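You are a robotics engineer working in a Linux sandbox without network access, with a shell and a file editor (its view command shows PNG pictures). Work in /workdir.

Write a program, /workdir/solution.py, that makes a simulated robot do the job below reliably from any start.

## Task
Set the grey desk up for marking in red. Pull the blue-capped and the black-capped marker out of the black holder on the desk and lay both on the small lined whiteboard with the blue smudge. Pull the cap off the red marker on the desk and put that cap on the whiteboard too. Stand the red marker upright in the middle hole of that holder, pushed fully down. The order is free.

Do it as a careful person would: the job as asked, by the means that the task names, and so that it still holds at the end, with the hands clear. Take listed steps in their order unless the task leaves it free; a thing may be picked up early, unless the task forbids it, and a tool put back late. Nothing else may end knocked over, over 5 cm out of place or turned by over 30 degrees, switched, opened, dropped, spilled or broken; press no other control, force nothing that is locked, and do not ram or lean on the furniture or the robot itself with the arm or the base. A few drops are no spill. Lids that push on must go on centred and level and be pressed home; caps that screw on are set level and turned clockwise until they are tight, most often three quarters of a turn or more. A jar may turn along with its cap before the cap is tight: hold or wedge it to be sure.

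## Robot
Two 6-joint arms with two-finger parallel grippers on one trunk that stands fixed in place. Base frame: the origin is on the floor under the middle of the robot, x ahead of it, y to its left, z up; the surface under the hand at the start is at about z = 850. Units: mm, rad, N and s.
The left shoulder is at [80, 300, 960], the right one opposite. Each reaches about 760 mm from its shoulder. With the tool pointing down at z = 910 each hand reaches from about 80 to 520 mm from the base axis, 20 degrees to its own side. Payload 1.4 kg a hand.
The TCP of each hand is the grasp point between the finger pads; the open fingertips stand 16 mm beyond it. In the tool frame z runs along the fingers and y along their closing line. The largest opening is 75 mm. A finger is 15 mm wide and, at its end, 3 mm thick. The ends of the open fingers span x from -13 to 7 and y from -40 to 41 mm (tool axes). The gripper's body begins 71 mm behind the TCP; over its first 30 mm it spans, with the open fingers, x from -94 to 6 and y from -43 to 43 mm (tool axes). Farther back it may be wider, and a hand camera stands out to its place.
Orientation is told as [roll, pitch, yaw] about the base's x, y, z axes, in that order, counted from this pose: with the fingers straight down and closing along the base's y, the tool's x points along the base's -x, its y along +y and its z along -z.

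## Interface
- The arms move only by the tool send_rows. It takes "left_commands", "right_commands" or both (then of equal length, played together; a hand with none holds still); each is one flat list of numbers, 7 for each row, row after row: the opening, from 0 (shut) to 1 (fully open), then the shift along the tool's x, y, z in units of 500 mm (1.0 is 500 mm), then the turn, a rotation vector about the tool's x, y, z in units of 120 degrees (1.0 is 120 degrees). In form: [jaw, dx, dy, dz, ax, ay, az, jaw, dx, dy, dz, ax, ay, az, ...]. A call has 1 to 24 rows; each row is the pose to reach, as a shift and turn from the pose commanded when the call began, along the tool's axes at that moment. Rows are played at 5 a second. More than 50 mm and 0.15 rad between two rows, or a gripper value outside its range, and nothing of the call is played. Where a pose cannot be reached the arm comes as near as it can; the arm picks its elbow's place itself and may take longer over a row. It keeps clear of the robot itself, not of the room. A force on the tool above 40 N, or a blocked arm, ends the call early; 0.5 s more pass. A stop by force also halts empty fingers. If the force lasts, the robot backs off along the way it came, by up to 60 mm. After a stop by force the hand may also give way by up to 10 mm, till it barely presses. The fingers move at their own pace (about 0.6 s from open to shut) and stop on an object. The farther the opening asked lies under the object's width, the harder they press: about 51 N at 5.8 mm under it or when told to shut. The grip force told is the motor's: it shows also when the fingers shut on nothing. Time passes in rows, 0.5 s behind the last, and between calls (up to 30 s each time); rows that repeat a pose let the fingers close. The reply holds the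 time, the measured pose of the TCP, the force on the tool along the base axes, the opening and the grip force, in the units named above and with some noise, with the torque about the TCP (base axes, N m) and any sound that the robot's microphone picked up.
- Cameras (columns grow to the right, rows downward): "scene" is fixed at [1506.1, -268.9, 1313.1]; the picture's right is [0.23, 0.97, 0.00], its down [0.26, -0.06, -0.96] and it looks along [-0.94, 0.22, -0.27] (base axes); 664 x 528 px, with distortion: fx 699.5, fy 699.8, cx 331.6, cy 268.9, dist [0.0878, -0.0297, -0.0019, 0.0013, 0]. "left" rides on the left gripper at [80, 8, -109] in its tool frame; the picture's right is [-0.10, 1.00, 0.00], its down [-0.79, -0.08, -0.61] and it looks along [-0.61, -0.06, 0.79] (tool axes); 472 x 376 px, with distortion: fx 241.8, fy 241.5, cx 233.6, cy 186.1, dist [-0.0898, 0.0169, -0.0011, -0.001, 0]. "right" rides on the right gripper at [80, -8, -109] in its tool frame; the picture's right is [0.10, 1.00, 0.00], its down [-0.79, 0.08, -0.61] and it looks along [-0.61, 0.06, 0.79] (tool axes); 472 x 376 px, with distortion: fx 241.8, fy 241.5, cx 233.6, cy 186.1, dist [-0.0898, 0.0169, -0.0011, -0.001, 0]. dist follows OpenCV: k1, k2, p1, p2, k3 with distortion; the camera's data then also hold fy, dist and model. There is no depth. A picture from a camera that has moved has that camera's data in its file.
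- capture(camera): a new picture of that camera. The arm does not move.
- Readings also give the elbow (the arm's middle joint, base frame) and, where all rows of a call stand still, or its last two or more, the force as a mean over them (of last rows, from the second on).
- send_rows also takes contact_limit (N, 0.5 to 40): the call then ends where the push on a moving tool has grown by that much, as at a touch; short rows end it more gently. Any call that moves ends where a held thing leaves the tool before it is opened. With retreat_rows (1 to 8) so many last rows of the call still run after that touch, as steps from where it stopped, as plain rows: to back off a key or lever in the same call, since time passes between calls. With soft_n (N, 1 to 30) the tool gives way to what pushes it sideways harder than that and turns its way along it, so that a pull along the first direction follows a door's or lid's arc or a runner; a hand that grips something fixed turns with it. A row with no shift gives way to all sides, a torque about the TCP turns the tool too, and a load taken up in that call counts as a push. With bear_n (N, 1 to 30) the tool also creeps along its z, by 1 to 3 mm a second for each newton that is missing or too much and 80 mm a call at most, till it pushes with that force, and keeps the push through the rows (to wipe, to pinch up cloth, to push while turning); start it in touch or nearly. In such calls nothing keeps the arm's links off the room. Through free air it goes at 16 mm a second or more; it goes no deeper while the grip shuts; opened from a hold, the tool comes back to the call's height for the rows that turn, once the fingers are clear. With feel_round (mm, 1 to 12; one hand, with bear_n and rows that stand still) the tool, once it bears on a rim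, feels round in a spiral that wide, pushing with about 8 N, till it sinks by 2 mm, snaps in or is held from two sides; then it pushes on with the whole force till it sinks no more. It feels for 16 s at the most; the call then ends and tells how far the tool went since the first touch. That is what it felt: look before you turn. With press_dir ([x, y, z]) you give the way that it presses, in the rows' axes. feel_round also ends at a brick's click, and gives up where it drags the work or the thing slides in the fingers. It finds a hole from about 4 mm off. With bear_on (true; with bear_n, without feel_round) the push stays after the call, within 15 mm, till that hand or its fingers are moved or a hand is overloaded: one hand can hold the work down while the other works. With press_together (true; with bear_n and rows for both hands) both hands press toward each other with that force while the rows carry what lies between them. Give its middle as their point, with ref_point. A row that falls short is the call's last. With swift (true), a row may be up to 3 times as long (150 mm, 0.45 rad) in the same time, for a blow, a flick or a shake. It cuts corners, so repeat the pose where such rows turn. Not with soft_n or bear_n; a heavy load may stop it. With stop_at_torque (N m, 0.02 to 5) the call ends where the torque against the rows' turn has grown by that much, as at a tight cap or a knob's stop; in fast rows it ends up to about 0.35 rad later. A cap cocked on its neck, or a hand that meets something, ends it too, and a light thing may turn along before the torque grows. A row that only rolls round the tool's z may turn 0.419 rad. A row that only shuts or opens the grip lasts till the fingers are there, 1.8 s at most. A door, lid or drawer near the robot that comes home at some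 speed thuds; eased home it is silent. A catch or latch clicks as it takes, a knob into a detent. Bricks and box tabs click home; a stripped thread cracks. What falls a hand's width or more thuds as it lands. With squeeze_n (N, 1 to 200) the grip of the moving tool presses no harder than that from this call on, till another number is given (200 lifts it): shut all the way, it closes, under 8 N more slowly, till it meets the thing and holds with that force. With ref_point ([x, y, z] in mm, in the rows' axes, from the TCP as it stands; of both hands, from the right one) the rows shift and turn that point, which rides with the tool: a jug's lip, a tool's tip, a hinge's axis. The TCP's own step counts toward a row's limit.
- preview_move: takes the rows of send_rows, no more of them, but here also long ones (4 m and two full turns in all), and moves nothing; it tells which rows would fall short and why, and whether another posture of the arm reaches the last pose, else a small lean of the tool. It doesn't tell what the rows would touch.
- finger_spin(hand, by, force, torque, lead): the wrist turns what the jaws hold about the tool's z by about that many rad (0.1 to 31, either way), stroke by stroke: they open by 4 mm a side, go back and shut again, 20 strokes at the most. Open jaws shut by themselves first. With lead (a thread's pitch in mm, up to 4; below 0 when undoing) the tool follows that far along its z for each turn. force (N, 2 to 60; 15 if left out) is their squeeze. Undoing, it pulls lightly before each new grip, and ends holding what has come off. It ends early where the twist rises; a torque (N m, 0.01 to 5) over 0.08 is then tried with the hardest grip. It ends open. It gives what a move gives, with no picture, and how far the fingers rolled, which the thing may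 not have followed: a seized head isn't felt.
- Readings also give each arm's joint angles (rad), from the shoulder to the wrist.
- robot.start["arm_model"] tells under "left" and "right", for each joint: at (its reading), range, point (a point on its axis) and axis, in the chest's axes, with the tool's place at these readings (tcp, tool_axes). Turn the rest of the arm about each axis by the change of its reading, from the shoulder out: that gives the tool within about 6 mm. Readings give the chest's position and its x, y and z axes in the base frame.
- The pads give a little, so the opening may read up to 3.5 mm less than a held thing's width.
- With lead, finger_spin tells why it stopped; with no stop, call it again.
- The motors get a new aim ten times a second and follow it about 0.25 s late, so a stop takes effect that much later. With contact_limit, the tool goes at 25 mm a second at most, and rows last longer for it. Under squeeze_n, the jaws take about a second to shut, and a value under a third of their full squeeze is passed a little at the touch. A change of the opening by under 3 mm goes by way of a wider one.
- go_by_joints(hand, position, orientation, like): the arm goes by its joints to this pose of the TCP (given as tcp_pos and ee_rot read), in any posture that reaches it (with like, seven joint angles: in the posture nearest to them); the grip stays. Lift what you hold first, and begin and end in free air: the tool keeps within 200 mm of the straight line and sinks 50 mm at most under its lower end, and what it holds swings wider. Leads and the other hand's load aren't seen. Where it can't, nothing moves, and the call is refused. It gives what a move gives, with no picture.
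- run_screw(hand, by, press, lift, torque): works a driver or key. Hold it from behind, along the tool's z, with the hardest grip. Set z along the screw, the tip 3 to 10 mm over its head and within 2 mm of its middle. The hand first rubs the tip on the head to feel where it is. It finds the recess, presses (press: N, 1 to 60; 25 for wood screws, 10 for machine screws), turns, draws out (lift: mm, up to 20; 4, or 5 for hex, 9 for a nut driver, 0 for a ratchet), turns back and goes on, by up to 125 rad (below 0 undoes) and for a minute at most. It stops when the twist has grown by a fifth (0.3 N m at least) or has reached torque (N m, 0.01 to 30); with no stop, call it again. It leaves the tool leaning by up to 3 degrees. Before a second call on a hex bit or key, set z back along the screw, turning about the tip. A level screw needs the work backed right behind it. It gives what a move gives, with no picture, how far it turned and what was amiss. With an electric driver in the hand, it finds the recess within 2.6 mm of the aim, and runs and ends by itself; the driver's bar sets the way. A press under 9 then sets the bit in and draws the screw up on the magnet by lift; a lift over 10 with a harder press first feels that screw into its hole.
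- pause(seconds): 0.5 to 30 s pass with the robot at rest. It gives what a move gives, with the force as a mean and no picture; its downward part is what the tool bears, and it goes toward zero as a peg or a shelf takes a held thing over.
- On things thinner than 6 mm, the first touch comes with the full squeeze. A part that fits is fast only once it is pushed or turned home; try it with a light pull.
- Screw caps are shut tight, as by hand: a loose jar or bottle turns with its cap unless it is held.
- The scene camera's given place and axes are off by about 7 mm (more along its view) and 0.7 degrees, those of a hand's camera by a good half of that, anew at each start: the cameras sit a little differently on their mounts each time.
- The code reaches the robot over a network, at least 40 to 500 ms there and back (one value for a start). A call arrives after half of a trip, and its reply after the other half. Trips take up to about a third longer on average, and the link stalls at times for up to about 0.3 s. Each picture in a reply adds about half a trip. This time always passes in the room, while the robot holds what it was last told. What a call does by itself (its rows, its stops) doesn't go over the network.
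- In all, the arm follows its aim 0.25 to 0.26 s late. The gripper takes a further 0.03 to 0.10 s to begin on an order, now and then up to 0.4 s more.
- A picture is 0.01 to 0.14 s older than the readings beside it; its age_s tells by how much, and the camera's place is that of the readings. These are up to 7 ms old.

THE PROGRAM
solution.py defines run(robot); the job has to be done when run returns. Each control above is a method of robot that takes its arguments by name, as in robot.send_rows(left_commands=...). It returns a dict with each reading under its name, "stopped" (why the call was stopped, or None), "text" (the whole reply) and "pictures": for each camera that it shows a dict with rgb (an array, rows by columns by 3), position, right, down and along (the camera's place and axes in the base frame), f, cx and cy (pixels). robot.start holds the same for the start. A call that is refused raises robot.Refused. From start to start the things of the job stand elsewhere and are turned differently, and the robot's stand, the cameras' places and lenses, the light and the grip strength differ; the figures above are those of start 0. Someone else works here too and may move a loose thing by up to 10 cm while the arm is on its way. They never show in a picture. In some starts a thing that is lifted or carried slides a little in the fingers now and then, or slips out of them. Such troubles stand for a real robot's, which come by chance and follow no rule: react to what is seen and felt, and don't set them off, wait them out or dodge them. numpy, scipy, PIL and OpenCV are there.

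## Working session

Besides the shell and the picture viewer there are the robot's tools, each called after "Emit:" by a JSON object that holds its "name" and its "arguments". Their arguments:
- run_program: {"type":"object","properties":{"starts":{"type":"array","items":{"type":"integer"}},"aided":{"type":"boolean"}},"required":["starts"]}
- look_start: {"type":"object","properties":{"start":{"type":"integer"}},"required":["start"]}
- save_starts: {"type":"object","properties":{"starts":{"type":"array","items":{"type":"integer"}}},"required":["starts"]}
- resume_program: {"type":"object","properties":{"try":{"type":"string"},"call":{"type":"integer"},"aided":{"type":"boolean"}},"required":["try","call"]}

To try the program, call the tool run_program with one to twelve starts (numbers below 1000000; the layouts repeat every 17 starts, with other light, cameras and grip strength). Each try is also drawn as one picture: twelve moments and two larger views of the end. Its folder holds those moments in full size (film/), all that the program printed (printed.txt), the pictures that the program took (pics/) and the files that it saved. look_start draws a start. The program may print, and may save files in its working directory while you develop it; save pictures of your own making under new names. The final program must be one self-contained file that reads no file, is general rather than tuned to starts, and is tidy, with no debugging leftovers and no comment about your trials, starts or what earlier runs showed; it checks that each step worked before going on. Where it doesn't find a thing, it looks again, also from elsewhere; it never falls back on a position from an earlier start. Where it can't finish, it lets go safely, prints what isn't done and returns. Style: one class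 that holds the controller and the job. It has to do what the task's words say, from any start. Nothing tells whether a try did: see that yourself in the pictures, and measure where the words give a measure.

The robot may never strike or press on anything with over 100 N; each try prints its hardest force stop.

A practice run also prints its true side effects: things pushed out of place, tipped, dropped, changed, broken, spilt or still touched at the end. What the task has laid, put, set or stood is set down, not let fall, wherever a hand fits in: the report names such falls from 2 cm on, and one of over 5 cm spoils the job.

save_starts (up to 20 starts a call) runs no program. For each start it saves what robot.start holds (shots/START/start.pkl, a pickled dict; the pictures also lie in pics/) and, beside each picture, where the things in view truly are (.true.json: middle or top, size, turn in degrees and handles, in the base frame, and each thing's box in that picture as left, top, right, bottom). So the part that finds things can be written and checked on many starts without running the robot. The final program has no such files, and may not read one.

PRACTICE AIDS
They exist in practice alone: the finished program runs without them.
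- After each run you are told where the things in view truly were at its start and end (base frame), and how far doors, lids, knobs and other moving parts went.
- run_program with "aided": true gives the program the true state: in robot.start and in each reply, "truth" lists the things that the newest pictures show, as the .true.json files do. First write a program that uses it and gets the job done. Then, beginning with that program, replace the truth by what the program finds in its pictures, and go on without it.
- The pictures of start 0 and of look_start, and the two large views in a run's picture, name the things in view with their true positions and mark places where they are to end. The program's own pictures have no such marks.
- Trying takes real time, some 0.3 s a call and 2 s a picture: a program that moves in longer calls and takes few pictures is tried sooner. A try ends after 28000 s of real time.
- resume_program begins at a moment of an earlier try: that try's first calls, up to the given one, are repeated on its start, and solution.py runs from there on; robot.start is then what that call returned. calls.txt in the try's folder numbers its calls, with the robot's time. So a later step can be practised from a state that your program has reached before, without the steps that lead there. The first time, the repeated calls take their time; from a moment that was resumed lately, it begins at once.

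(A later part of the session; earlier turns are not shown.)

```bash
cd /workdir/dev; sed -n 420,830p core.py
```

```text
    """Refines a pose so that the outline lies on the pictures' edges, from a rough pose in each view.

    `prior` and `sigma` hold the pose where the pictures tell little. With `slack`, the views share an
    unknown turn about their pivots (`skew`), and each has a little play of its own. `match` is the
    share of the outline that the last view shows.
    """
    origin, axes = starts[-1]
    own = np.r_[np.radians([0.1 * slack] * 3), [0.2 * slack] * 3, 0.3]
    sigma = np.r_[sigma[:3], np.radians(sigma[3:]), np.radians([slack] * 3), np.tile(own, len(views))] + 1e-5
    shared, play = np.zeros(3), np.zeros((len(views), 7))

    def as_seen(i):
        skew = turn(shared + play[i, :3])
        return views[i].pivot + skew @ (origin - views[i].pivot) + play[i, 3:6], skew @ axes

    for reach in reaches:
        seen = [find_edges(view, outline, pose, reach) for view, pose in zip(views, starts)]
        for _ in range(4):
            rows, misses, weights = [], [], []
            for i, (view, edges) in enumerate(zip(views, seen)):
                pose = as_seen(i)
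                points = placed(edges.points, *pose)
                uv = pixels(view, points)
                slope = np.stack([((pixels(view, points + d / 10) - uv) * edges.out).sum(1) * 10 for d in np.eye(3)], 1)
                swing = np.cross(points - view.pivot, slope)
                mine = np.zeros((len(points), len(views), 7))
                mine[:, i] = np.c_[swing, slope, edges.swells]
                rows.append(np.c_[slope, np.cross(points - pose[0], slope), swing, mine.reshape(len(points), -1)])
                misses.append(((edges.found - uv) * edges.out).sum(1) - play[i, 6] * edges.swells)
                weights.append(edges.strength / (1 + (2 * misses[-1] / reach) ** 2) ** 2)
            match = weights[-1].sum() / max(seen[-1].clear.sum(), 15)
            rows, misses, weights = np.vstack(rows), np.concatenate(misses), np.concatenate(weights) / 0.6 ** 2
            pull = np.r_[prior[0] - origin, rotvec_of(prior[1] @ axes.T), -shared, -play.ravel()]
            step = np.linalg.solve(rows.T @ (rows * weights[:, None]) + np.diag(sigma ** -2.0),
                                   rows.T @ (weights * misses) + pull / sigma ** 2)
            origin, axes = origin + step[:3], turn(step[3:6]) @ axes
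            shared, play = shared + step[6:9], play + step[9:].reshape(-1, 7)
        starts = [as_seen(i) for i in range(len(views))]
    DEBUG.fit(views, outline, starts, seen, match)  # DBG
    return SimpleNamespace(pose=(origin, axes), skew=turn(shared), seen=starts, match=match)


def level(pose, height):
    """The same place and heading, flat at this height."""
    return np.r_[pose[0][:2], height], facing(UP, pose[1][:, 0])


def see_holder(view, near, reach, yaw):
    """The holder's pose in a view, within `reach` and `yaw` of `near`; None if it doesn't show there."""
    loose = 1.5 * view.tilt
    pose, mark = search(holder_score(view), near, [*reach, 12 + 2 * loose, loose, loose, yaw],
                        int(20000 + reach[0] * reach[1] * yaw / 50))
    reverse = pose[0] + 2 * HOLDER_BOX[:, 1].mean() * pose[1][:, 1], pose[1] * [-1, -1, 1]
    fits = [fit_edges([view], holder_outline, [start], level(start, HOLDER_TOP), [99, 99, 12, view.tilt, view.tilt, 30],
                      reaches=(5, 4, 3, 2.5, 2, 1.5, 1.5)) for start in [pose] + [reverse] * (yaw >= 90)]
    best = max(fits, key=lambda fit: fit.match)
    DEBUG.say('holder', mark, [f.match for f in fits], best.pose[0], bearing_of(best.pose[1][:, 0]))  # DBG
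    return best.pose if mark > 0.6 and best.match > 0.42 else None


def see_board(view, near, reach, yaw):
    """The whiteboard's pose in a view, within `reach` and `yaw` of `near`; None if it doesn't show there."""
    loose = 1.5 * view.tilt
    pose, mark = search(board_score(view), near, [*reach, 12 + 2 * loose, loose, loose, yaw],
                        int(20000 + reach[0] * reach[1] * yaw / 50))
    fit = fit_edges([view], board_outline, [pose], level(pose, BOARD_TOP), [99, 99, 12, view.tilt, view.tilt, 30],
                    reaches=(6, 4, 3, 2, 2))
    DEBUG.say('board', mark, fit.match, fit.pose[0], bearing_of(fit.pose[1][:, 0]))  # DBG
    return fit.pose if mark > 0.6 and fit.match > 0.35 else None


def board_margin(board, points):
    """How far the outermost of the points (..., m, 3) lies inside the whiteboard's rim."""
    return (BOARD_HALF - np.abs((points - board[0]) @ board[1])[..., :2]).min((-1, -2))


# ---------------------------------------------------------------- the controller and the job

class DeskSetter:
    """Moves the arms, keeps track of the things and does the job. A step that goes wrong raises RuntimeError."""

    def __init__(self, robot):
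        self.robot, self.reading = robot, robot.start
        self.arms = {hand: make_arm(robot.start, hand) for hand in OTHER}
        self.gap = dict.fromkeys(OTHER, FULL_GAP)
        self.held, self.grip, self.mount = dict.fromkeys(OTHER), {}, {}
        self.parked = set()
        self.holder = self.board = None
        self.scene_shift = np.zeros(3)
        self.holes, self.laid, self.last_seen = {}, {}, {}
        self.doubted, self.watches = set(), 0
        self.capped, self.checked = True, False
        for hand in OTHER:
            self.forget_aim(hand)

    # ------------------------------------------------------------ moving

    def pose(self, hand):
        axes = Rotation.from_euler('xyz', self.reading[hand + '_ee_rot']).as_matrix() * [-1, 1, -1]
        return np.array(self.reading[hand + '_tcp_pos'], float), axes

    def joints(self, hand):
        return inverse(self.arms[hand], self.pose(hand), np.array(self.reading[hand + '_joint angles'])[JOINTS])[0]

    def forget_aim(self, hand):
        """Takes the arm to be aimed where it is. It rests at aim - bias - DEAD_BAND * drag."""
        arm = self.arms[hand]
        arm.aim, arm.bias, arm.drag = self.joints(hand), np.zeros(6), np.zeros(6)

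    def play(self, paths):
        """Sends each hand's joint aims as rows, and checks that they ran and that nothing was dropped."""
        for first in range(0, max(map(len, paths.values())), 24):
            commands = {}
            for hand, path in paths.items():
                arm, aims = self.arms[hand], path[first:first + 24]
                (origin, axes, _), (origins, frames, _) = forward(arm, arm.aim), forward(arm, aims)
                rows = np.c_[np.full(len(aims), self.gap[hand] / FULL_GAP), (origins - origin) @ axes / 500,
                             np.degrees(rotvec_of(axes.T @ frames)) / 120]
                commands[hand + '_commands'] = rows.ravel().tolist()
            self.reading = self.robot.send_rows(**commands)
            halted = self.reading['stopped'] or 'out of reach' in self.reading['text']
            for hand, path in paths.items():
                arm = self.arms[hand]
                self.parked.discard(hand)
                for aim in path[first:first + 24]:
                    arm.aim, arm.drag = aim, np.clip(arm.drag + (aim - arm.aim) / DEAD_BAND, -1, 1)
                if halted:
                    self.forget_aim(hand)
            self.check_held()
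            if halted:
                raise RuntimeError(f'a move ended early ({self.reading["stopped"] or "out of reach"})')

    def check_held(self):
        lost = [hand for hand in OTHER if self.held[hand] and self.reading[hand + '_finger_gap'] < 5]
        names = ' and '.join(self.held[hand] for hand in lost)
        for hand in lost:
            self.last_seen[self.held[hand]], self.held[hand] = self.pose(hand)[0], None
        if lost:
            raise RuntimeError(f'{names} slipped out of the fingers')

    def follow(self, hand, path, loaded=False):
        """Moves through these joint angles, aiming past each by the joints' dead band."""
        arm, aims = self.arms[hand], []
        drag, before = arm.drag, self.joints(hand)
        for joints in path:
            drag, before = np.clip(drag + (joints - before) / 0.001, -1, 1), joints
            aims.append(np.clip(joints + arm.bias + DEAD_BAND * drag, arm.low, arm.high))
        self.play({hand: self.spaced(hand, [arm.aim] + aims, 45, 0.14)})
        if not loaded:
            arm.bias = np.clip(arm.aim - self.joints(hand) - DEAD_BAND * arm.drag, -0.04, 0.04)

    def spaced(self, hand, path, shift, angle):
        """The path after its first point, filled in so that no step is longer than `shift` and `angle` (rad)."""
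        steps = []
        for a, b in zip(path, path[1:]):
            origins, frames, _ = forward(self.arms[hand], np.linspace(a, b, 9))
            longest = max(np.linalg.norm(np.diff(origins, axis=0), axis=1).max() / shift,
                          np.linalg.norm(rotvec_of(frames[1:] @ np.swapaxes(frames[:-1], 1, 2)), axis=1).max() / angle)
            steps.extend(np.linspace(a, b, int(8 * longest) + 2)[1:])
        return np.array(steps)

    def steer(self, hand, goal, step=15.0, within=None, loaded=False):
        """Moves the tool straight to a pose; with `within`, corrects until it rests that near."""
        for _ in range(3):
            origin, axes = self.pose(hand)
            swing = rotvec_of(goal[1] @ axes.T)
            count = int(max(np.linalg.norm(goal[0] - origin) / step, np.linalg.norm(swing) / 0.08)) + 1
            shares = np.linspace(0, 1, count + 1)[1:, None]
            path, misses = inverse(self.arms[hand], (origin + shares * (goal[0] - origin), turn(shares * swing) @ axes),
                                   self.joints(hand))
            if misses.max() > 25:
                raise RuntimeError(f'the {hand} hand cannot reach there')
            self.follow(hand, path, loaded)
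            DEBUG.say('steer', hand, goal[0], 'err', self.pose(hand)[0] - goal[0], misses.max())  # DBG
            if within is None or np.linalg.norm(self.pose(hand)[0] - goal[0]) < within:
                break

    def travel(self, hand, goal):
        """Moves the tool to a pose by the joints, on the shortest of many routes that keeps clear of things."""
        arm, start = self.arms[hand], self.joints(hand)
        end, miss = inverse(arm, goal)
        if miss > 25:
            raise RuntimeError(f'the {hand} hand cannot reach there')
        random = np.random.default_rng(0)
        detours = random.normal(size=(150, 1, 6)) * [0.15, 0.3, 0.3, 0.3, 0.1, 0] * np.linspace(0, 1.3, 150)[:, None, None]
        shares = np.linspace(0, 1, 21)[:, None]
        bulge = np.sin(np.pi * shares) ** random.uniform(0.5, 1.5, (150, 1, 1))
        routes = np.clip(start + shares * (end - start) + detours * bulge, arm.low, arm.high)
        origins, frames, _ = forward(arm, routes)
        desk, things = self.clearance(hand, origins, frames)
        length = np.linalg.norm(np.diff(origins, axis=1), axis=2).sum(1) + 100 * np.abs(detours).sum((1, 2))
        crowding = np.maximum(30 - desk, 0) ** 2 + 2 * np.maximum(35 - things, 0) ** 2
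        best = np.argmin(length + 0.5 * crowding.sum(1))
        count = len(self.spaced(hand, [start, end], 28, 0.11)) + int(np.abs(detours[best]).sum() * 6) + 1
        eased = np.linspace(0, 1, count + 1)[1:]
        eased -= np.sin(2 * np.pi * eased) / (2 * np.pi) * 0.3
        self.follow(hand, np.stack([np.interp(eased, shares[:, 0], joint) for joint in routes[best].T], 1))
        DEBUG.say('travel', hand, goal[0], 'err', self.pose(hand)[0] - goal[0], 'route', best, desk[best].min(), things[best].min())  # DBG

    def touch_down(self, hand, most):
        """Lowers the tool in short steps until it no longer follows; tells whether that was within `most`."""
        origin, axes = self.pose(hand)
        for depth in np.arange(4, most + 4, 4):
            self.steer(hand, (origin - depth * UP, axes), step=3, loaded=True)
            if self.pose(hand)[0][2] > origin[2] - depth + 4.5:
                return True
        return False

    def pushing(self, hand, force):
        """How far the joints must be aimed past where they are for the tool to push with this force."""
        return force @ forward(self.arms[hand], self.joints(hand))[2][:3] / STIFFNESS

    def set_gap(self, hand, gap):
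        if gap > 0:
            self.held[hand] = None
        if gap != self.gap[hand]:
            self.gap[hand], parked = gap, self.parked & {hand}
            self.play({hand: np.tile(self.arms[hand].aim, (2, 1))})
            self.parked |= parked

    def seize(self, hand, thing, grip):
        self.set_gap(hand, 0)
        gap = self.reading[hand + '_finger_gap']
        if not 7 < gap < 16:
            self.set_gap(hand, 35)
            raise RuntimeError(f'the fingers missed {thing} (gap {gap:.0f} mm)')
        self.held[hand], self.grip[hand] = thing, grip

    # ------------------------------------------------------------ planning

    def body(self, hand):
        """Points on the hand and on what it holds, in the tool frame."""
        finger = np.vstack([FINGER, FINGER_ROOT, (FINGER[0] + FINGER[1]) / 2]) + [0, max(self.gap[hand], 12) / 2, 0]
        load = [placed(spine(self.held[hand]), *self.grip[hand])] if self.held[hand] else []
        return np.vstack([finger, finger * [1, -1, 1], PALM, WRIST_AND_CAMERA] + load)

    def clearance(self, hand, origins, frames, ignore=None):
        """How far the hand at these poses is above the desk, and from the holder, its markers and the other hand."""
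        points = placed(self.body(hand), origins, frames)
        other = placed(self.body(OTHER[hand]), *self.pose(OTHER[hand]))
        squares = (points ** 2).sum(-1)[..., None] - 2 * points @ other.T + (other ** 2).sum(1)
        gaps = [np.sqrt(np.maximum(squares.min(-1), 0)) - 15]
        if self.holder is not None:
            local = (points - self.holder[0]) @ self.holder[1]
            pens = [np.array([[-8, y - 8, 0], [8, y + 8, CAP[1] - HOLE_DEPTH]])
                    for thing, y in self.holes.items() if thing != ignore]
            for box in [HOLDER_BOX] + pens:
                beyond = np.maximum(box[0] - local, local - box[1])
                gaps.append(np.linalg.norm(np.maximum(beyond, 0), axis=-1) + np.minimum(beyond.max(-1), 0))
        return points[..., 2].min(-1) - BOARD_TOP, np.min(gaps, 0).min(-1)

    def choose(self, hand, poses, cost, stand_offs=((0, 0),), room=20.0, ignore=None):
        """Which of the tool poses is best, given its cost, reach and room at each stand-off; None if none will do."""
        arm, cost = self.arms[hand], np.array(cost, float)
        for back, rise in stand_offs:
            pose = stood_off(poses, back, rise)
            joints, misses = inverse(arm, pose)
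            spare = np.minimum(joints - arm.low - [0, 0, 0.25, 0, 0, 0], arm.high - joints).min(1)
            desk, things = self.clearance(hand, *pose, ignore)
            cost += 300 * np.maximum(0.15 - spare, 0) + 2 * np.maximum(room - things, 0)
            cost[(misses > 1) | (spare < 0.02) | (things < 2) | (desk < -15)] = np.inf
        return int(np.argmin(cost)) if np.isfinite(cost).any() else None

    def bearing(self, hand, points):
        return bearing_of(points - self.arms[hand].points[0])

    def park(self, hand):
        if hand not in self.parked:
            side = np.sign(self.arms[hand].points[0][1])
            spots = np.array(list(product((440.0, 400, 350), (300 * side, 350 * side), DESK + np.array([130, 180, 230]))))
            frames = np.tile(facing(direction(0, 35), -UP), (len(spots), 1, 1))
            best = self.choose(hand, (spots, frames), np.abs(spots - spots[0]).sum(1) / 5, room=70) or 0
            self.travel(hand, (spots[best], frames[best]))
            self.parked.add(hand)

    def aim_camera(self, hand, spot, distance, dips, swings=(0, -20, 20, -40, 40), aim=17):
        """Turns the hand's camera on a spot, `aim` off the fingers' line; tells whether it could."""
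        dip, swing = np.array(list(product(dips, swings)), float).T
        bearing = self.bearing(hand, spot) + swing
        frames = facing(direction(bearing, dip + aim), direction(bearing, dip + aim + 90))
        origins = spot - distance * direction(bearing, dip) - frames @ self.mount[hand][0]
        best = self.choose(hand, (origins, frames), np.abs(dip - dips[0]) + np.abs(swing - swings[0]) / 2, room=45)
        if best is not None:
            self.travel(hand, (origins[best], frames[best]))
        return best is not None

    # ------------------------------------------------------------ looking

    def calibrate(self, hand):
        """Finds where the hand's camera truly sits from the outline of the open fingers."""
        picture, fits = self.reading['pictures'][hand], []
        for attempt in range(2):
            if attempt:
                self.steer(hand, stood_off(self.pose(hand), 0, 30))
                picture = self.robot.capture(camera=hand)['pictures'][hand]
            view, nominal = in_frame(make_view(picture), *self.pose(hand)), (np.zeros(3), np.eye(3))
            fit = fit_edges([view], finger_outline, [nominal], nominal, [4, 3, 4, 0.3, 0.3, 0.3],
                            reaches=(16, 12, 8, 5, 3, 2, 1.5))
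            fits.append((fit.match, in_frame(view, *fit.pose)))
            if fit.match > 0.55:
                break
        view = max(fits, key=lambda entry: entry[0])[1]
        self.mount[hand] = view.eye, view.axes
        DEBUG.say('mount', hand, view.eye, fit.match)  # DBG

    def look(self, camera):
        """A new view from a camera, told in the base frame."""
        view = make_view(self.robot.capture(camera=camera)['pictures'][camera])
        if camera == 'scene':
            return in_frame(view, -self.scene_shift, np.eye(3))
        (view.eye, view.axes), view.pivot, view.tilt = self.mount[camera], np.zeros(3), 3.5
        hide_gripper(view, self.reading[camera + '_finger_gap'])
        origin, axes = self.pose(camera)
        return in_frame(view, -origin @ axes, axes.T)

    def survey(self, first):
        """Yields (spot, view) from the empty hands over the desk, beginning at a spot and going outward."""
        first = np.r_[first[:2], DESK]
        grid = [np.array(spot) for spot in product((430.0, 600), (-330, -110, 110, 330), [DESK])]
        for i, spot in enumerate([first] + sorted(grid, key=lambda spot: np.linalg.norm(spot - first))):
            nearer = 'left' if spot[1] > 0 else 'right'
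            for hand in [hand for hand in (nearer, OTHER[nearer]) if not self.held[hand]][:2 if i == 0 else 1]:
                self.park(OTHER[hand])
                self.set_gap(hand, FULL_GAP)
                if self.aim_camera(hand, spot, 320, (62, 54, 46, 38, 70)):
                    yield spot, self.look(hand)

    def locate(self, see, known, height, name):
        """Finds the holder or the whiteboard: where it was, anywhere in the scene, then with the hands' cameras."""
        middle = (np.array([520.0, 0, height]), np.eye(3) if known is None else known[1])
        scene = self.look('scene')
        pose = (known and see(scene, known, (25, 25), 8)) or see(scene, middle, (250, 430), 90)
        if pose and see is see_holder:
            self.scene_shift[2] += height - pose[0][2]
        views = self.survey((known or middle)[0])
        while pose is None:
            spot, view = next(views, (None, None))
            if view is None:
                raise RuntimeError(f'the {name} was not found')
            pose = see(view, (np.r_[spot[:2], height], middle[1]), (160, 220), 90)
        return level(pose, height)

    def find_holder(self):
        self.holder = self.locate(see_holder, self.holder, HOLDER_TOP, 'holder')

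    def find_board(self):
        self.board = self.locate(see_board, self.board, BOARD_TOP, 'whiteboard')

    def model(self, thing, standing=False):
        """The colour of a thing and which parts of a marker show on it."""
        if thing == 'cap':
            return 'red', ['cap']
        return thing, ['plug'] * (not standing) + ['barrel', 'neck' if thing == 'red' and not self.capped else 'cap']

    def in_hole(self, y, holder=None):
        origin, axes = holder or self.holder
        return origin + axes @ [0, y, MIDDLE - HOLE_DEPTH], axes

    def see_standing(self, view, thing):
        """Notes in which hole of the holder a view shows a marker; tells whether it does."""
        holder = thing != 'cap' and see_holder(view, self.holder, (35, 35), 10)
        taken = [y for other, y in self.holes.items() if other != thing]
        if holder:
            score = marker_score(view, *self.model(thing, standing=True))
            marks = {y: search(score, self.in_hole(y, holder), [4, 4, 5, 4, 4, 0], 2000)[1]
                     for y in (-HOLE_PITCH, 0.0, HOLE_PITCH) if y not in taken}
            DEBUG.say('standing', thing, list(marks.values()))  # DBG
            if max(marks.values()) > 0.8:
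                self.holes[thing] = max(marks, key=marks.get)
        return thing in self.holes

    def see_lying(self, view, thing, spot, reach):
        """The pose of a marker or the cap that lies within `reach` of a spot, or None."""
        model, flat = self.model(thing), facing(direction(0), UP)
        pose, mark = search(marker_score(view, *model), (np.r_[spot[:2], DESK + 9], flat), [*reach, 22, 6, 6, 180],
                            int(15 * reach[0] * reach[1]))
        prior = np.r_[pose[0][:2], DESK + 9], facing(unit(pose[1][:, 2] * [1, 1, 0]), UP)
        fit = fit_edges([view], marker_outline(*model), [pose], prior, [99, 99, 6, 2, 2, 30], slack=view.tilt)
        DEBUG.say('lying', thing, mark, fit.match, fit.pose[0], fit.pose[1][:, 2])  # DBG
        return fit if mark > 0.75 and fit.match > 0.35 else None

    def find(self, thing):
        """Looks for a thing in the holder and all over the desk, and notes where it stands or lies.

        Gives its pose if it lies loose, not in a hole or well on the whiteboard.
        """
        self.find_holder()
        self.holes.pop(thing, None)
        if thing not in self.doubted and self.see_standing(self.look('scene'), thing):
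            return None
        for spot, view in self.survey(self.last_seen.get(thing, self.holder[0] - 70 * direction(0))):
            fit = self.see_lying(view, thing, spot, (180, 240))
            if fit:
                self.last_seen[thing] = fit.pose[0]
                over = thing != 'red' and self.board and board_margin(self.board, fit.pose[0][None]) > -40
                board = over and see_board(view, self.board, (50, 50), 12)
                if board and board_margin(board, placed(spine(thing), *fit.seen[0])) > 3:
                    self.laid[thing] = (placed(spine(thing), *fit.seen[0]) - board[0]) @ board[1]
                    return None
                holder = see_holder(view, self.holder, (35, 35), 10)
                if holder:
                    self.holder = level((fit.pose[0] + (holder[0] - fit.seen[0][0]) @ fit.skew, holder[1]), HOLDER_TOP)
                return fit.pose
            if self.see_standing(view, thing):
                return None
        raise RuntimeError(f'{thing} was not found')

    def check_grip(self, hand):
        """Looks how the held thing sits in the fingers now."""
        view, model = in_frame(self.look(hand), *self.pose(hand)), self.model(self.held[hand])
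        known = self.grip[hand][0] * [1, 0, 1], facing(unit(self.grip[hand][1][:, 2] * [1, 0, 1]), UP)
```

```bash
cd /workdir/dev; sed -n 830,1265p core.py; cat tail.py build.sh
```

```text
        known = self.grip[hand][0] * [1, 0, 1], facing(unit(self.grip[hand][1][:, 2] * [1, 0, 1]), UP)
        pose, mark = search(marker_score(view, *model), known, [30, 1, 12, 0, 30, 1.5])
        fit = fit_edges([view], marker_outline(*model), [pose], known, [15, 0.7, 3, 1, 5, 1])
        DEBUG.say('grip', self.held[hand], mark, fit.match, fit.pose[0], fit.pose[1][:, 2], 'was', known[0], known[1][:, 2])  # DBG
        if mark > 0.55 and fit.match > 0.3:
            self.grip[hand] = fit.pose

    def close_in(self, hand, model, pose, heading, grip, stand_offs, spread, sigma):
        """Brings the open fingers round a marker, with a look at each stand-off.

        Gives the marker's pose and the tool's pose for the grip.
        """
        views, starts, prior, skew = [], [], pose, np.eye(3)
        goal = hand_pose(grip, pose[0], pose[1][:, 2], heading)
        for back, rise in stand_offs:
            if views:
                self.steer(hand, stood_off(goal, back, rise))
            else:
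                self.travel(hand, stood_off(goal, back, rise))
            view = self.look(hand)
            expected = view.pivot + skew @ (pose[0] - view.pivot), skew @ pose[1]
            start, mark = search(marker_score(view, *model), expected, [14, 14, 10, 6, 6, 6] if views else spread)
            views, starts = views + [view], starts + [start]
            fit = fit_edges(views, marker_outline(*model), starts, prior, sigma, slack=view.tilt)
            DEBUG.say('close_in', model[0], mark, fit.match, fit.pose[0], fit.pose[1][:, 2], 'skew', np.degrees(rotvec_of(fit.skew)))  # DBG
            if mark < 0.65 or fit.match < 0.25:
                raise RuntimeError(f'{model[0]} is not where it was seen')
            pose, skew, starts = fit.pose, fit.skew, fit.seen
            origin, axes = hand_pose(grip, pose[0], pose[1][:, 2], heading)
            goal = origin, skew @ axes
        return pose, goal

    # ------------------------------------------------------------ taking and laying

    def pull(self, thing, hands):
        """Pulls a marker straight up out of the holder, gripping it from the side."""
        grip, stand_offs = grip_at(15, 5, 5), ((100, 65), (45, 0), (0, 0))
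        pose = self.in_hole(self.holes[thing])
        swings = np.arange(-60, 61, 10.0)
        for hand in hands:
            self.park(OTHER[hand])
            self.set_gap(hand, 42)
            headings = direction(self.bearing(hand, pose[0]) + swings)
            best = self.choose(hand, hand_pose(grip, pose[0], UP, headings), np.abs(swings) / 2,
                               stand_offs + ((0, 55),), ignore=thing)
            if best is not None:
                break
        else:
            raise RuntimeError(f'no hand reaches {thing} in the holder')
        self.doubted.add(thing)
        seen, goal = self.close_in(hand, self.model(thing, standing=True), pose, headings[best], grip, stand_offs,
                                   [45, 45, 22, 7, 7, 0], [40, 40, 7, 1.5, 1.5, 1])
        self.doubted.remove(thing)
        self.steer(hand, goal, within=2)
        self.seize(hand, thing, grip)
        self.last_seen[thing], hole = seen[0], self.holes.pop(thing)
        self.steer(hand, stood_off(self.pose(hand), 0, HOLE_DEPTH + 25), step=8)
        self.steer(hand, stood_off(self.pose(hand), 60))
        self.find_holder()
        shift = (seen[0] - self.in_hole(hole)[0]) * [1, 1, 0]
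        if np.linalg.norm(shift) < 36:
            self.scene_shift, self.holder = self.scene_shift + shift, (self.holder[0] + shift, self.holder[1])

    def pick(self, hand, thing, pose, ways, leans):
        """Picks a lying thing up from above, with the fingertips down on the surface; tells whether it is in reach."""
        self.set_gap(hand, 30)
        options = list(product(ways, leans, np.arange(-36, 37, 4.0)))
        grips = [grip_at(0 if thing == 'cap' else 5, 10, lean, way) for way, lean, _ in options]
        headings = [from_above(pose[1][:, 2], roll) for _, _, roll in options]
        poses = [hand_pose(grip, pose[0], pose[1][:, 2], heading) for grip, heading in zip(grips, headings)]
        cost = [roll ** 2 / 15 + abs(lean - leans[0]) / 2 + 10 * (way < 0) for way, lean, roll in options]
        self.park(OTHER[hand])
        best = self.choose(hand, tuple(map(np.array, zip(*poses))), cost, ((0, 0), (40, 0)), room=18)
        if best is None:
            return False
        seen, goal = self.close_in(hand, self.model(thing), pose, headings[best], grips[best], ((45, 0), (12, 0)),
                                   [30, 30, 20, 8, 8, 15], [40, 40, 8, 2, 2, 30])
        self.last_seen[thing] = seen[0]
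        self.steer(hand, stood_off(goal, 7), within=2)
        self.set_gap(hand, 21)
        self.touch_down(hand, 20)
        self.seize(hand, thing, grips[best])
        self.steer(hand, stood_off(self.pose(hand), 35))
        return True

    def take(self, thing, pose, hands):
        """Picks a lying thing up with the first of these hands that is free and can, either way round."""
        if not any(self.pick(hand, thing, pose, (1, -1), (5, 15, 25, -5)) for hand in hands if not self.held[hand]):
            raise RuntimeError(f'no free hand reaches {thing}')

    def plan_lay(self, hand, spots, cost_of):
        """The best reachable way to lay the held thing at one of the spots: (its pose, the tool's pose) or None."""
        picks, bearings, rolls = np.array(list(product(range(len(spots)), range(0, 360, 10), range(-24, 25, 8)))).T
        origins, axes = spots[picks], direction(bearings)
        tool = hand_pose(self.grip[hand], origins, axes, from_above(axes, rolls))
        now, shoulder = self.pose(hand), self.arms[hand].points[0]
        outward = unit((tool[0] - shoulder) * [1, 1, 0])
        stretch = ((tool[0] - shoulder) * outward).sum(1) - 300 * (tool[1][:, :, 2] * outward).sum(1)
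        twist = angle_between(tool[1][:, :, 0], -outward)
        cost = (cost_of(placed(spine(self.held[hand]), origins, facing(axes, UP))) + rolls ** 2 / 20 + twist / 10 +
                np.maximum(stretch - 415, 0) + np.maximum(twist - 100, 0) + np.maximum(390 - tool[0][:, 0], 0) / 2)
        if now[1][2, 2] < -0.8:
            cost += np.linalg.norm(tool[0] - now[0], axis=1) / 5 + angle_between(tool[1][:, :, 0], now[1][:, 0]) / 5
        order = np.argsort(cost)
        for batch in (order[:150], order[150:6000:20]):
            best = self.choose(hand, (tool[0][batch], tool[1][batch]), cost[batch], ((0, 0), (0, 35)), room=30)
            if best is not None:
                best = batch[best]
                return (origins[best], facing(axes[best], UP)), (tool[0][best], tool[1][best])
        return None

    def plan_on_board(self, hand):
        others = [placed(points, *self.board) for points in self.laid.values()]

        def cost_of(points):
            margin, apart = board_margin(self.board, points), np.full(len(points), np.inf)
            for other in others:
                apart = np.minimum(apart, np.linalg.norm(points[:, :, None] - other, axis=-1).min((1, 2)))
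            cost = (2 * np.maximum(50 - margin, 0) + 2 * np.maximum(48 - apart, 0) +
                    np.linalg.norm(points.mean(1) - self.board[0], axis=1) / 10)
            return np.where((margin > 18) & (apart > 28), cost, np.inf)

        grid = np.array(list(product(np.arange(-105, 106, 15.0), np.arange(-75, 76, 15.0), [CAP_R])))
        return self.plan_lay(hand, placed(grid, *self.board), cost_of)

    def plan_on_desk(self, hand):
        """A place between the arms, with the tail where the right hand wants it."""
        def cost_of(points):
            middle, axis = points.mean(1), points[:, -1] - points[:, 0]
            wanted = np.array([420, 30 if hand == 'right' and self.held[hand] != 'red' else -40, DESK])
            return np.linalg.norm(middle - wanted, axis=1) / 3 + angle_between(axis, direction(45)) / 2

        grid = np.array(list(product(np.arange(400, 481, 20.0), np.arange(-260, 141, 20.0), [DESK + CAP_R])))
        return self.plan_lay(hand, grid, cost_of)

    def lay(self, hand, on_board):
        """Lays the held thing down flat, on the whiteboard if asked and within reach; tells whether it lies there."""
        thing = self.held[hand]
        self.park(OTHER[hand])
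        for _ in range(4):
            if on_board:
                self.find_board()
            self.check_grip(hand)
            plan = self.plan_on_board(hand) if on_board else None
            pose, goal = plan or self.plan_on_desk(hand) or (None, None)
            if goal is None:
                raise RuntimeError(f'there is no room to lay {thing} down')
            origin, axes = self.pose(hand)
            if np.linalg.norm(origin - goal[0]) < 55 and np.linalg.norm(rotvec_of(axes.T @ goal[1])) < 0.25:
                break
            self.travel(hand, stood_off(goal, 0, 35))
        self.steer(hand, stood_off(goal, 0, 14))
        if not self.touch_down(hand, 44):
            raise RuntimeError(f'{thing} did not touch down')
        self.set_gap(hand, 24)
        self.last_seen[thing] = pose[0]
        if plan:
            self.laid[thing] = (placed(spine(thing), *pose) - self.board[0]) @ self.board[1]
        self.steer(hand, stood_off(self.pose(hand), 35))
        return bool(plan)

    # ------------------------------------------------------------ the steps of the job

    def hand_with(self, thing):
        return next((hand for hand in OTHER if self.held[hand] == thing), None)

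    def put_on_board(self, thing):
        """Lays a thing on the whiteboard, by way of the desk if the hand that reaches it does not reach the board."""
        for _ in range(3):
            if not self.hand_with(thing):
                self.find_board()
                pose = self.find(thing)
                if pose:
                    self.take(thing, pose, ('left', 'right'))
                elif thing in self.holes:
                    self.pull(thing, [hand for hand in OTHER if not self.held[hand]])
            if thing in self.laid or self.lay(self.hand_with(thing), on_board=True):
                return
        raise RuntimeError(f'no hand brings {thing} to the whiteboard')

    def red_grip_is_good(self):
        origin, axis = self.grip['right'][0], self.grip['right'][1][:, 2]
        along = MIDDLE - origin[0] / axis[0]
        return axis[0] < 0 and 60 < along < 94 and 0 < np.degrees(np.arcsin(-axis[2])) < 35

    def hold_red(self):
        """Gets the red marker into the right hand with its tail on the camera's side, laying it down anew if need be.

        Leaves it, and tells so, if it already stands uncapped in the middle hole.
        """
        for _ in range(4):
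            hand = self.hand_with('red')
            if hand:
                self.check_grip(hand)
                if hand == 'right' and self.red_grip_is_good():
                    return True
                self.lay(hand, on_board=False)
            pose = self.find('red')
            if pose is None:
                if self.holes['red'] == 0 and not self.capped:
                    return False
                self.pull('red', ['right'])
            elif not self.pick('right', 'red', pose, [1], (12, 20, 6)):
                self.take('red', pose, ('right', 'left'))
        raise RuntimeError('the red marker does not sit well in the right hand')

    def uncap(self):
        """The right hand holds the red marker upright and the left one pulls the cap off it."""
        self.hold_red()
        self.park('left')
        self.set_gap('left', 36)
        spots = np.array(list(product((450.0, 410, 370), (0, -60, 60), (DESK + 190, DESK + 240))))
        poses = hand_pose(self.grip['right'], spots, UP, np.tile(direction(70), (len(spots), 1)))
        best = self.choose('right', poses, np.abs(spots - spots[0]).sum(1) / 4, ((0, 0), (0, -80)), room=50) or 0
        self.travel('right', (poses[0][best], poses[1][best]))
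        self.check_grip('right')
        origin, axes = self.pose('right')
        pose = origin + axes @ self.grip['right'][0], axes @ self.grip['right'][1]
        _, goal = self.close_in('left', self.model('red'), pose, direction(-65), grip_at(53, 6, 5),
                                ((100, -35), (45, 0), (0, 0)), [30, 30, 25, 9, 9, 0], [15, 15, 15, 4, 4, 1])
        self.steer('left', goal, within=2)
        self.seize('left', 'cap', grip_at(2, 6, 5))
        try:
            self.pull_apart(pose[1][:, 2])
        except RuntimeError:
            self.sort_out_red()
            raise
        self.capped = False
        self.steer('left', stood_off(self.pose('left'), 70))

    def pull_apart(self, axis):
        """Pulls the hands apart along the marker, harder and harder, until the cap comes off."""
        def apart():
            return (self.pose('left')[0] - self.pose('right')[0]) @ axis

        aims = {hand: self.arms[hand].aim for hand in OTHER}
        per_newton = {'left': self.pushing('left', axis), 'right': self.pushing('right', -axis)}
        before = apart()
        for force in np.arange(4, 27, 2):
            self.play({hand: np.linspace(self.arms[hand].aim, aims[hand] + force * per_newton[hand], 4)[1:]
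                       for hand in OTHER})
            DEBUG.say('pull', force, apart() - before)  # DBG
            if apart() > before + 45 or ('pop' in self.reading['text'] and apart() > before + 20):
                return
        self.play({hand: np.linspace(self.arms[hand].aim, aims[hand], 13)[1:] for hand in OTHER})
        raise RuntimeError('the cap does not come off')

    def sort_out_red(self):
        """After a pull that went wrong, looks whether the cap is off and which hand has what."""
        if self.held['left'] and self.held['right']:
            self.set_gap('left', 36)
            return
        hand = 'left' if self.held['left'] else 'right'
        if self.held[hand]:
            view = in_frame(self.look(hand), *self.pose(hand))
            whole = grip_at(53, 6, 5) if hand == 'left' else self.grip[hand]
            rest = (self.grip[hand], ['cap']) if hand == 'left' else (whole, ['plug', 'barrel', 'neck'])
            marks = [search(marker_score(view, 'red', parts), grip, [25, 1, 12, 0, 25, 1.5])[1]
                     for grip, parts in ((whole, ['barrel', 'cap']), rest)]
            self.capped = marks[0] > 0.7 or (hand == 'right' and marks[0] > marks[1])
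            if self.capped:
                self.held[hand], self.grip[hand] = 'red', whole
                self.last_seen.pop('cap', None)

    def sight_red(self, expected, spread, standing=False):
        """The red marker's tail and axis about the middle hole, from the left hand's and the scene's camera."""
        views, model = [], self.model('red', standing)
        for camera in ('scene', 'left'):
            view = self.look(camera)
            holder = see_holder(view, self.holder, (30, 30), 10)
            if holder:
                views.append(in_frame(view, *holder))
            elif camera == 'left':
                raise RuntimeError('the left hand does not see the holder')
        origin, axes = self.holder
        prior = (expected - origin) @ axes + MIDDLE * UP, np.eye(3)
        scores = [marker_score(view, *model) for view in views]
        pose, mark = search(lambda *poses: np.mean([score(*poses) for score in scores], 0), prior,
                            [spread, spread, spread, 9, 9, 0], 40000)
        fit = fit_edges(views, marker_outline(*model), [pose] * len(views), prior, [30, 30, 30, 6, 6, 1])
        axis = fit.pose[1][:, 2]
        DEBUG.say('sight', len(views), mark, fit.match, 'tail', axes @ (fit.pose[0] - MIDDLE * axis), 'axis', axes @ axis, 'c66', axes @ (fit.pose[0] - 5 * axis))  # DBG
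        if mark < 0.6 or fit.match < 0.3:
            raise RuntimeError('the red marker does not show at the holder')
        return axes @ (fit.pose[0] - MIDDLE * axis), axes @ axis

    def watch_holder(self):
        """Sets the left hand's camera beside the holder, looking across the right hand's line; each time elsewhere."""
        self.set_gap('left', FULL_GAP)
        swings, distance = np.roll([-15, -30, 0, 15], -self.watches), 280 + 20 * (self.watches % 3)
        self.watches += 1
        if not (self.aim_camera('left', self.holder[0], distance, (34, 28, 40), swings, aim=19) or
                self.aim_camera('left', self.holder[0], 380, (30, 24, 36), swings, aim=19)):
            raise RuntimeError('the left hand cannot see the holder')

    def stand_red(self):
        """Brings the red marker's tail over the middle hole by sight, lowers it in and pushes it down."""
        if not self.hold_red():
            return
        self.find_holder()
        swings = np.arange(-50, 51, 10.0)
        poses = hand_pose(self.grip['right'], self.holder[0] + MIDDLE * UP, UP,
                          direction(self.bearing('right', self.holder[0]) + swings))
        self.park('left')
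        best = self.choose('right', poses, np.abs(swings) / 2, ((0, 40), (0, 12)), room=10)
        if best is None:
            raise RuntimeError('the right hand cannot reach the holder')
        self.travel('right', (poses[0][best] + 40 * UP, poses[1][best]))
        self.watch_holder()
        tail = self.grip['right'][0] - MIDDLE * self.grip['right'][1][:, 2]

        def tail_at(pose):
            return pose[0] + pose[1] @ tail

        def line_up(expected, spread):
            """The tool's pose that has the marker upright with its tail in the hole's mouth."""
            offset, axis = self.sight_red(self.holder[0] + expected, spread)
            pose = self.pose('right')
            axes = turn(np.cross(axis, UP) * (angle_between(axis, UP) > 1.2)) @ pose[1]
            return tail_at(pose) - offset - axes @ tail, axes

        def off(seat):
            return tail_at(self.pose('right')) - tail_at(seat)

        seat = line_up(tail_at(self.pose('right')) - self.holder[0], 30)
        for _ in range(5):
            self.steer('right', stood_off(seat, 0, 17), step=8)
            seat = line_up(off(seat), 15)
            for height in (11, 7, 4, 3.3, 2.6, 2):
                self.steer('right', stood_off(seat, 0, height), step=3)
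                if height <= 4 and np.linalg.norm(off(seat)[:2]) < 0.9:
                    break
            self.steer('right', stood_off(seat, 0, -7), step=2.5, loaded=True)
            DEBUG.say('entered', off(seat))  # DBG
            if off(seat)[2] < -3.5:
                break
        else:
            raise RuntimeError('the red marker does not go into the hole')
        self.steer('right', stood_off(seat, 0, 10 - HOLE_DEPTH), step=4, loaded=True)
        self.touch_down('right', 20)
        arm, rest = self.arms['right'], self.joints('right')
        self.play({'right': np.linspace(arm.aim, rest + arm.bias + DEAD_BAND * arm.drag + self.pushing('right', -5 * UP), 4)})
        self.play({'right': np.linspace(arm.aim, rest + arm.bias, 4)})
        offset, _ = self.sight_red(self.holder[0] + off(seat), 10, standing=True)
        if offset[2] > 6 - HOLE_DEPTH:
            raise RuntimeError('the red marker does not go fully down')
        self.set_gap('right', 34)
        self.holes['red'] = 0.0
        self.steer('right', stood_off(self.pose('right'), 60, 5))

    def check_red(self):
        """Looks whether the red marker stands upright and fully down in the middle hole."""
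        self.park('right')
        self.find_holder()
        if 'left' in self.parked:
            self.watch_holder()
        del self.holes['red']
        offset, axis = self.sight_red(self.holder[0] - HOLE_DEPTH * UP, 12, standing=True)
        if offset[2] < 4 - HOLE_DEPTH and np.linalg.norm(offset[:2]) < 8 and angle_between(axis, UP) < 10:
            self.holes['red'] = 0.0

    def check_board(self):
        """Looks at the whiteboard and forgets each thing that does not lie on it."""
        self.find_board()
        unseen = set(self.laid)
        for _, view in islice(self.survey(self.board[0]), 2):
            board = see_board(view, self.board, (50, 50), 12)
            for thing in sorted(unseen) if board else []:
                fit = self.see_lying(view, thing, board[0], (150, 150))
                if fit and board_margin(board, placed(spine(thing), *fit.seen[0])) > 3:
                    unseen.remove(thing)
            if not unseen:
                break
        for thing in unseen:
            del self.laid[thing]

    def check(self):
        self.check_red()
        self.check_board()
        self.checked = True

    def steps(self):
        """The steps of the job in their order: name, whether it is done, whether it can begin, how to do it."""
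        laying = [(f'lay {thing} on the whiteboard', thing in self.laid, thing != 'cap' or not self.capped,
                   partial(self.put_on_board, thing)) for thing in ('blue', 'black', 'cap')]
        steps = [*laying[:2], ('pull the cap off red', not self.capped, True, self.uncap), laying[2],
                 ('stand red in the middle hole', self.holes.get('red') == 0 and not self.capped, not self.capped,
                  self.stand_red)]
        done = all(step[1] for step in steps)
        return steps + [('check the desk', done and self.checked, done, self.check)]

    def back_off(self):
        """Takes the hands away from whatever they were near: up with a load, back without."""
        for hand in OTHER:
            if hand not in self.parked:
                try:
                    if self.held[hand]:
                        self.steer(hand, stood_off(self.pose(hand), 0, 40), step=8)
                    else:
                        self.steer(hand, stood_off(self.pose(hand), 50, 10))
                except (RuntimeError, self.robot.Refused) as trouble:
                    print(f'Could not back off: {trouble}.')

    def attempt(self, name, step):
        try:
            DEBUG.say('=====', name)  # DBG
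            step()
        except (RuntimeError, self.robot.Refused) as trouble:
            print(f'Could not {name}: {trouble}.')
            self.back_off()

    def let_go(self, things):
        for thing in things:
            if self.hand_with(thing):
                self.attempt(f'put {thing} down', partial(self.lay, self.hand_with(thing), on_board=False))

    def run(self):
        for hand in OTHER:
            self.calibrate(hand)
        self.attempt('find the markers', lambda: [self.find(thing) for thing in ('blue', 'black')])
        for _, index in product(range(4), range(len(self.steps()))):
            for _ in range(3):
                name, done, ready, step = self.steps()[index]
                if ready and not done:
                    self.checked = False
                    self.attempt(name, step)
            self.let_go(['blue', 'black'] + ['cap'] * (name == 'lay cap on the whiteboard'))
        self.let_go(['cap', 'red'])
        for hand in OTHER:
            self.attempt(f'take the {hand} hand away', partial(self.park, hand))
        undone = [name for name, done, _, _ in self.steps() if not done]
        print('Not done: ' + '; '.join(undone) + '.' if undone else 'The desk is set up.')


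def run(robot):
    DeskSetter(robot).run()


# ======================================================= development harness
import pickle as _pk, time as _tm, os as _os, traceback as _tb
np.set_printoptions(precision=2, suppress=True, linewidth=200)
class _Debug:
    n = 0; draw = None; rob = None
    out = None
    def put(s, *a): print(*a, file=s.out, flush=True)
    def say(s, *a):
        s.put('[%d]' % s.n, *[('%.2f' % x if isinstance(x, (float, np.floating)) else np.round(x, 2) if isinstance(x, list) else x) for x in a])
    def fit(s, views, outline, poses, seen, match):
        if s.draw: s.draw(s.n, views, outline, poses, seen, match)
DEBUG = _Debug()
class _Proxy:
    def __init__(s, r):
        s.r = r; s.start = r.start; s.Refused = r.Refused; s.log = [('start', {}, r.start)]; s.prev = {}; s.t0 = _tm.time()
        s.truth(r.start)
    def truth(s, o):
        names = ('blue marker', 'black marker', 'red marker', 'desk marker holder', 'lap whiteboard', 'marker cap')
        T = [t for t in o.get('truth') or [] if t['name'] in names and 'centre' in t]
        for t in T:
            key = (t['name'], tuple(t['centre']))
            if t['name'] == 'marker cap' and any(u['name'].endswith('marker') and 50 < np.linalg.norm(np.subtract(u['centre'], t['centre'])) < 60 for u in T): continue
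            old = s.prev.get(t['name'])
            if old is None or np.linalg.norm(np.subtract(old, t['centre'])) > 1.9:
                DEBUG.put('        T', t['name'], t['centre'], 'yaw', t['yaw'], 'tilt', t['tilt']); s.prev[t['name']] = t['centre']
    def __getattr__(s, name):
        def call(**k):
            o = getattr(s.r, name)(**k); s.log.append((name, k, o)); DEBUG.n = len(s.log) - 1
            for l in o['text'].split('\n'):
                if l and not l.startswith(('left_', 'right_', 'chest', 't:', 'taken')) and 'joints allow' not in l and 'stops so far' not in l: print('   !! [%d]' % DEBUG.n, l[:150])
            s.truth(o)
            if len(s.log) > 900: raise SystemError('too many calls')
            return o
        return call
def run(robot):
    import builtins
    DEBUG.out = open('debug.txt', 'w')
    def both(*a, **k):
        builtins.print(*a, **k)
        if 'file' not in k: builtins.print(*a, file=DEBUG.out)
    globals()['print'] = both
    p = _Proxy(robot)
    try: DeskSetter(p).run()
    except Exception: print(_tb.format_exc())
    finally:
        print('calls', len(p.log), 'pictures', sum(n == 'capture' for n, k, o in p.log), 'real s', round(_tm.time() - p.t0), 'cpu', round(_tm.process_time()))
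        if getattr(robot, 'replay', False) is not True: _pk.dump(p.log, open('log.pkl', 'wb'))
#!/bin/bash
# build.sh dev | final
cd /workdir/dev
if [ "$1" = final ]; then grep -v '# DBG$' core.py > ../solution.py; else cat core.py tail.py > ../solution.py; fi
python3 -m py_compile ../solution.py && wc -l ../solution.py; rm -rf ../__pycache__
```

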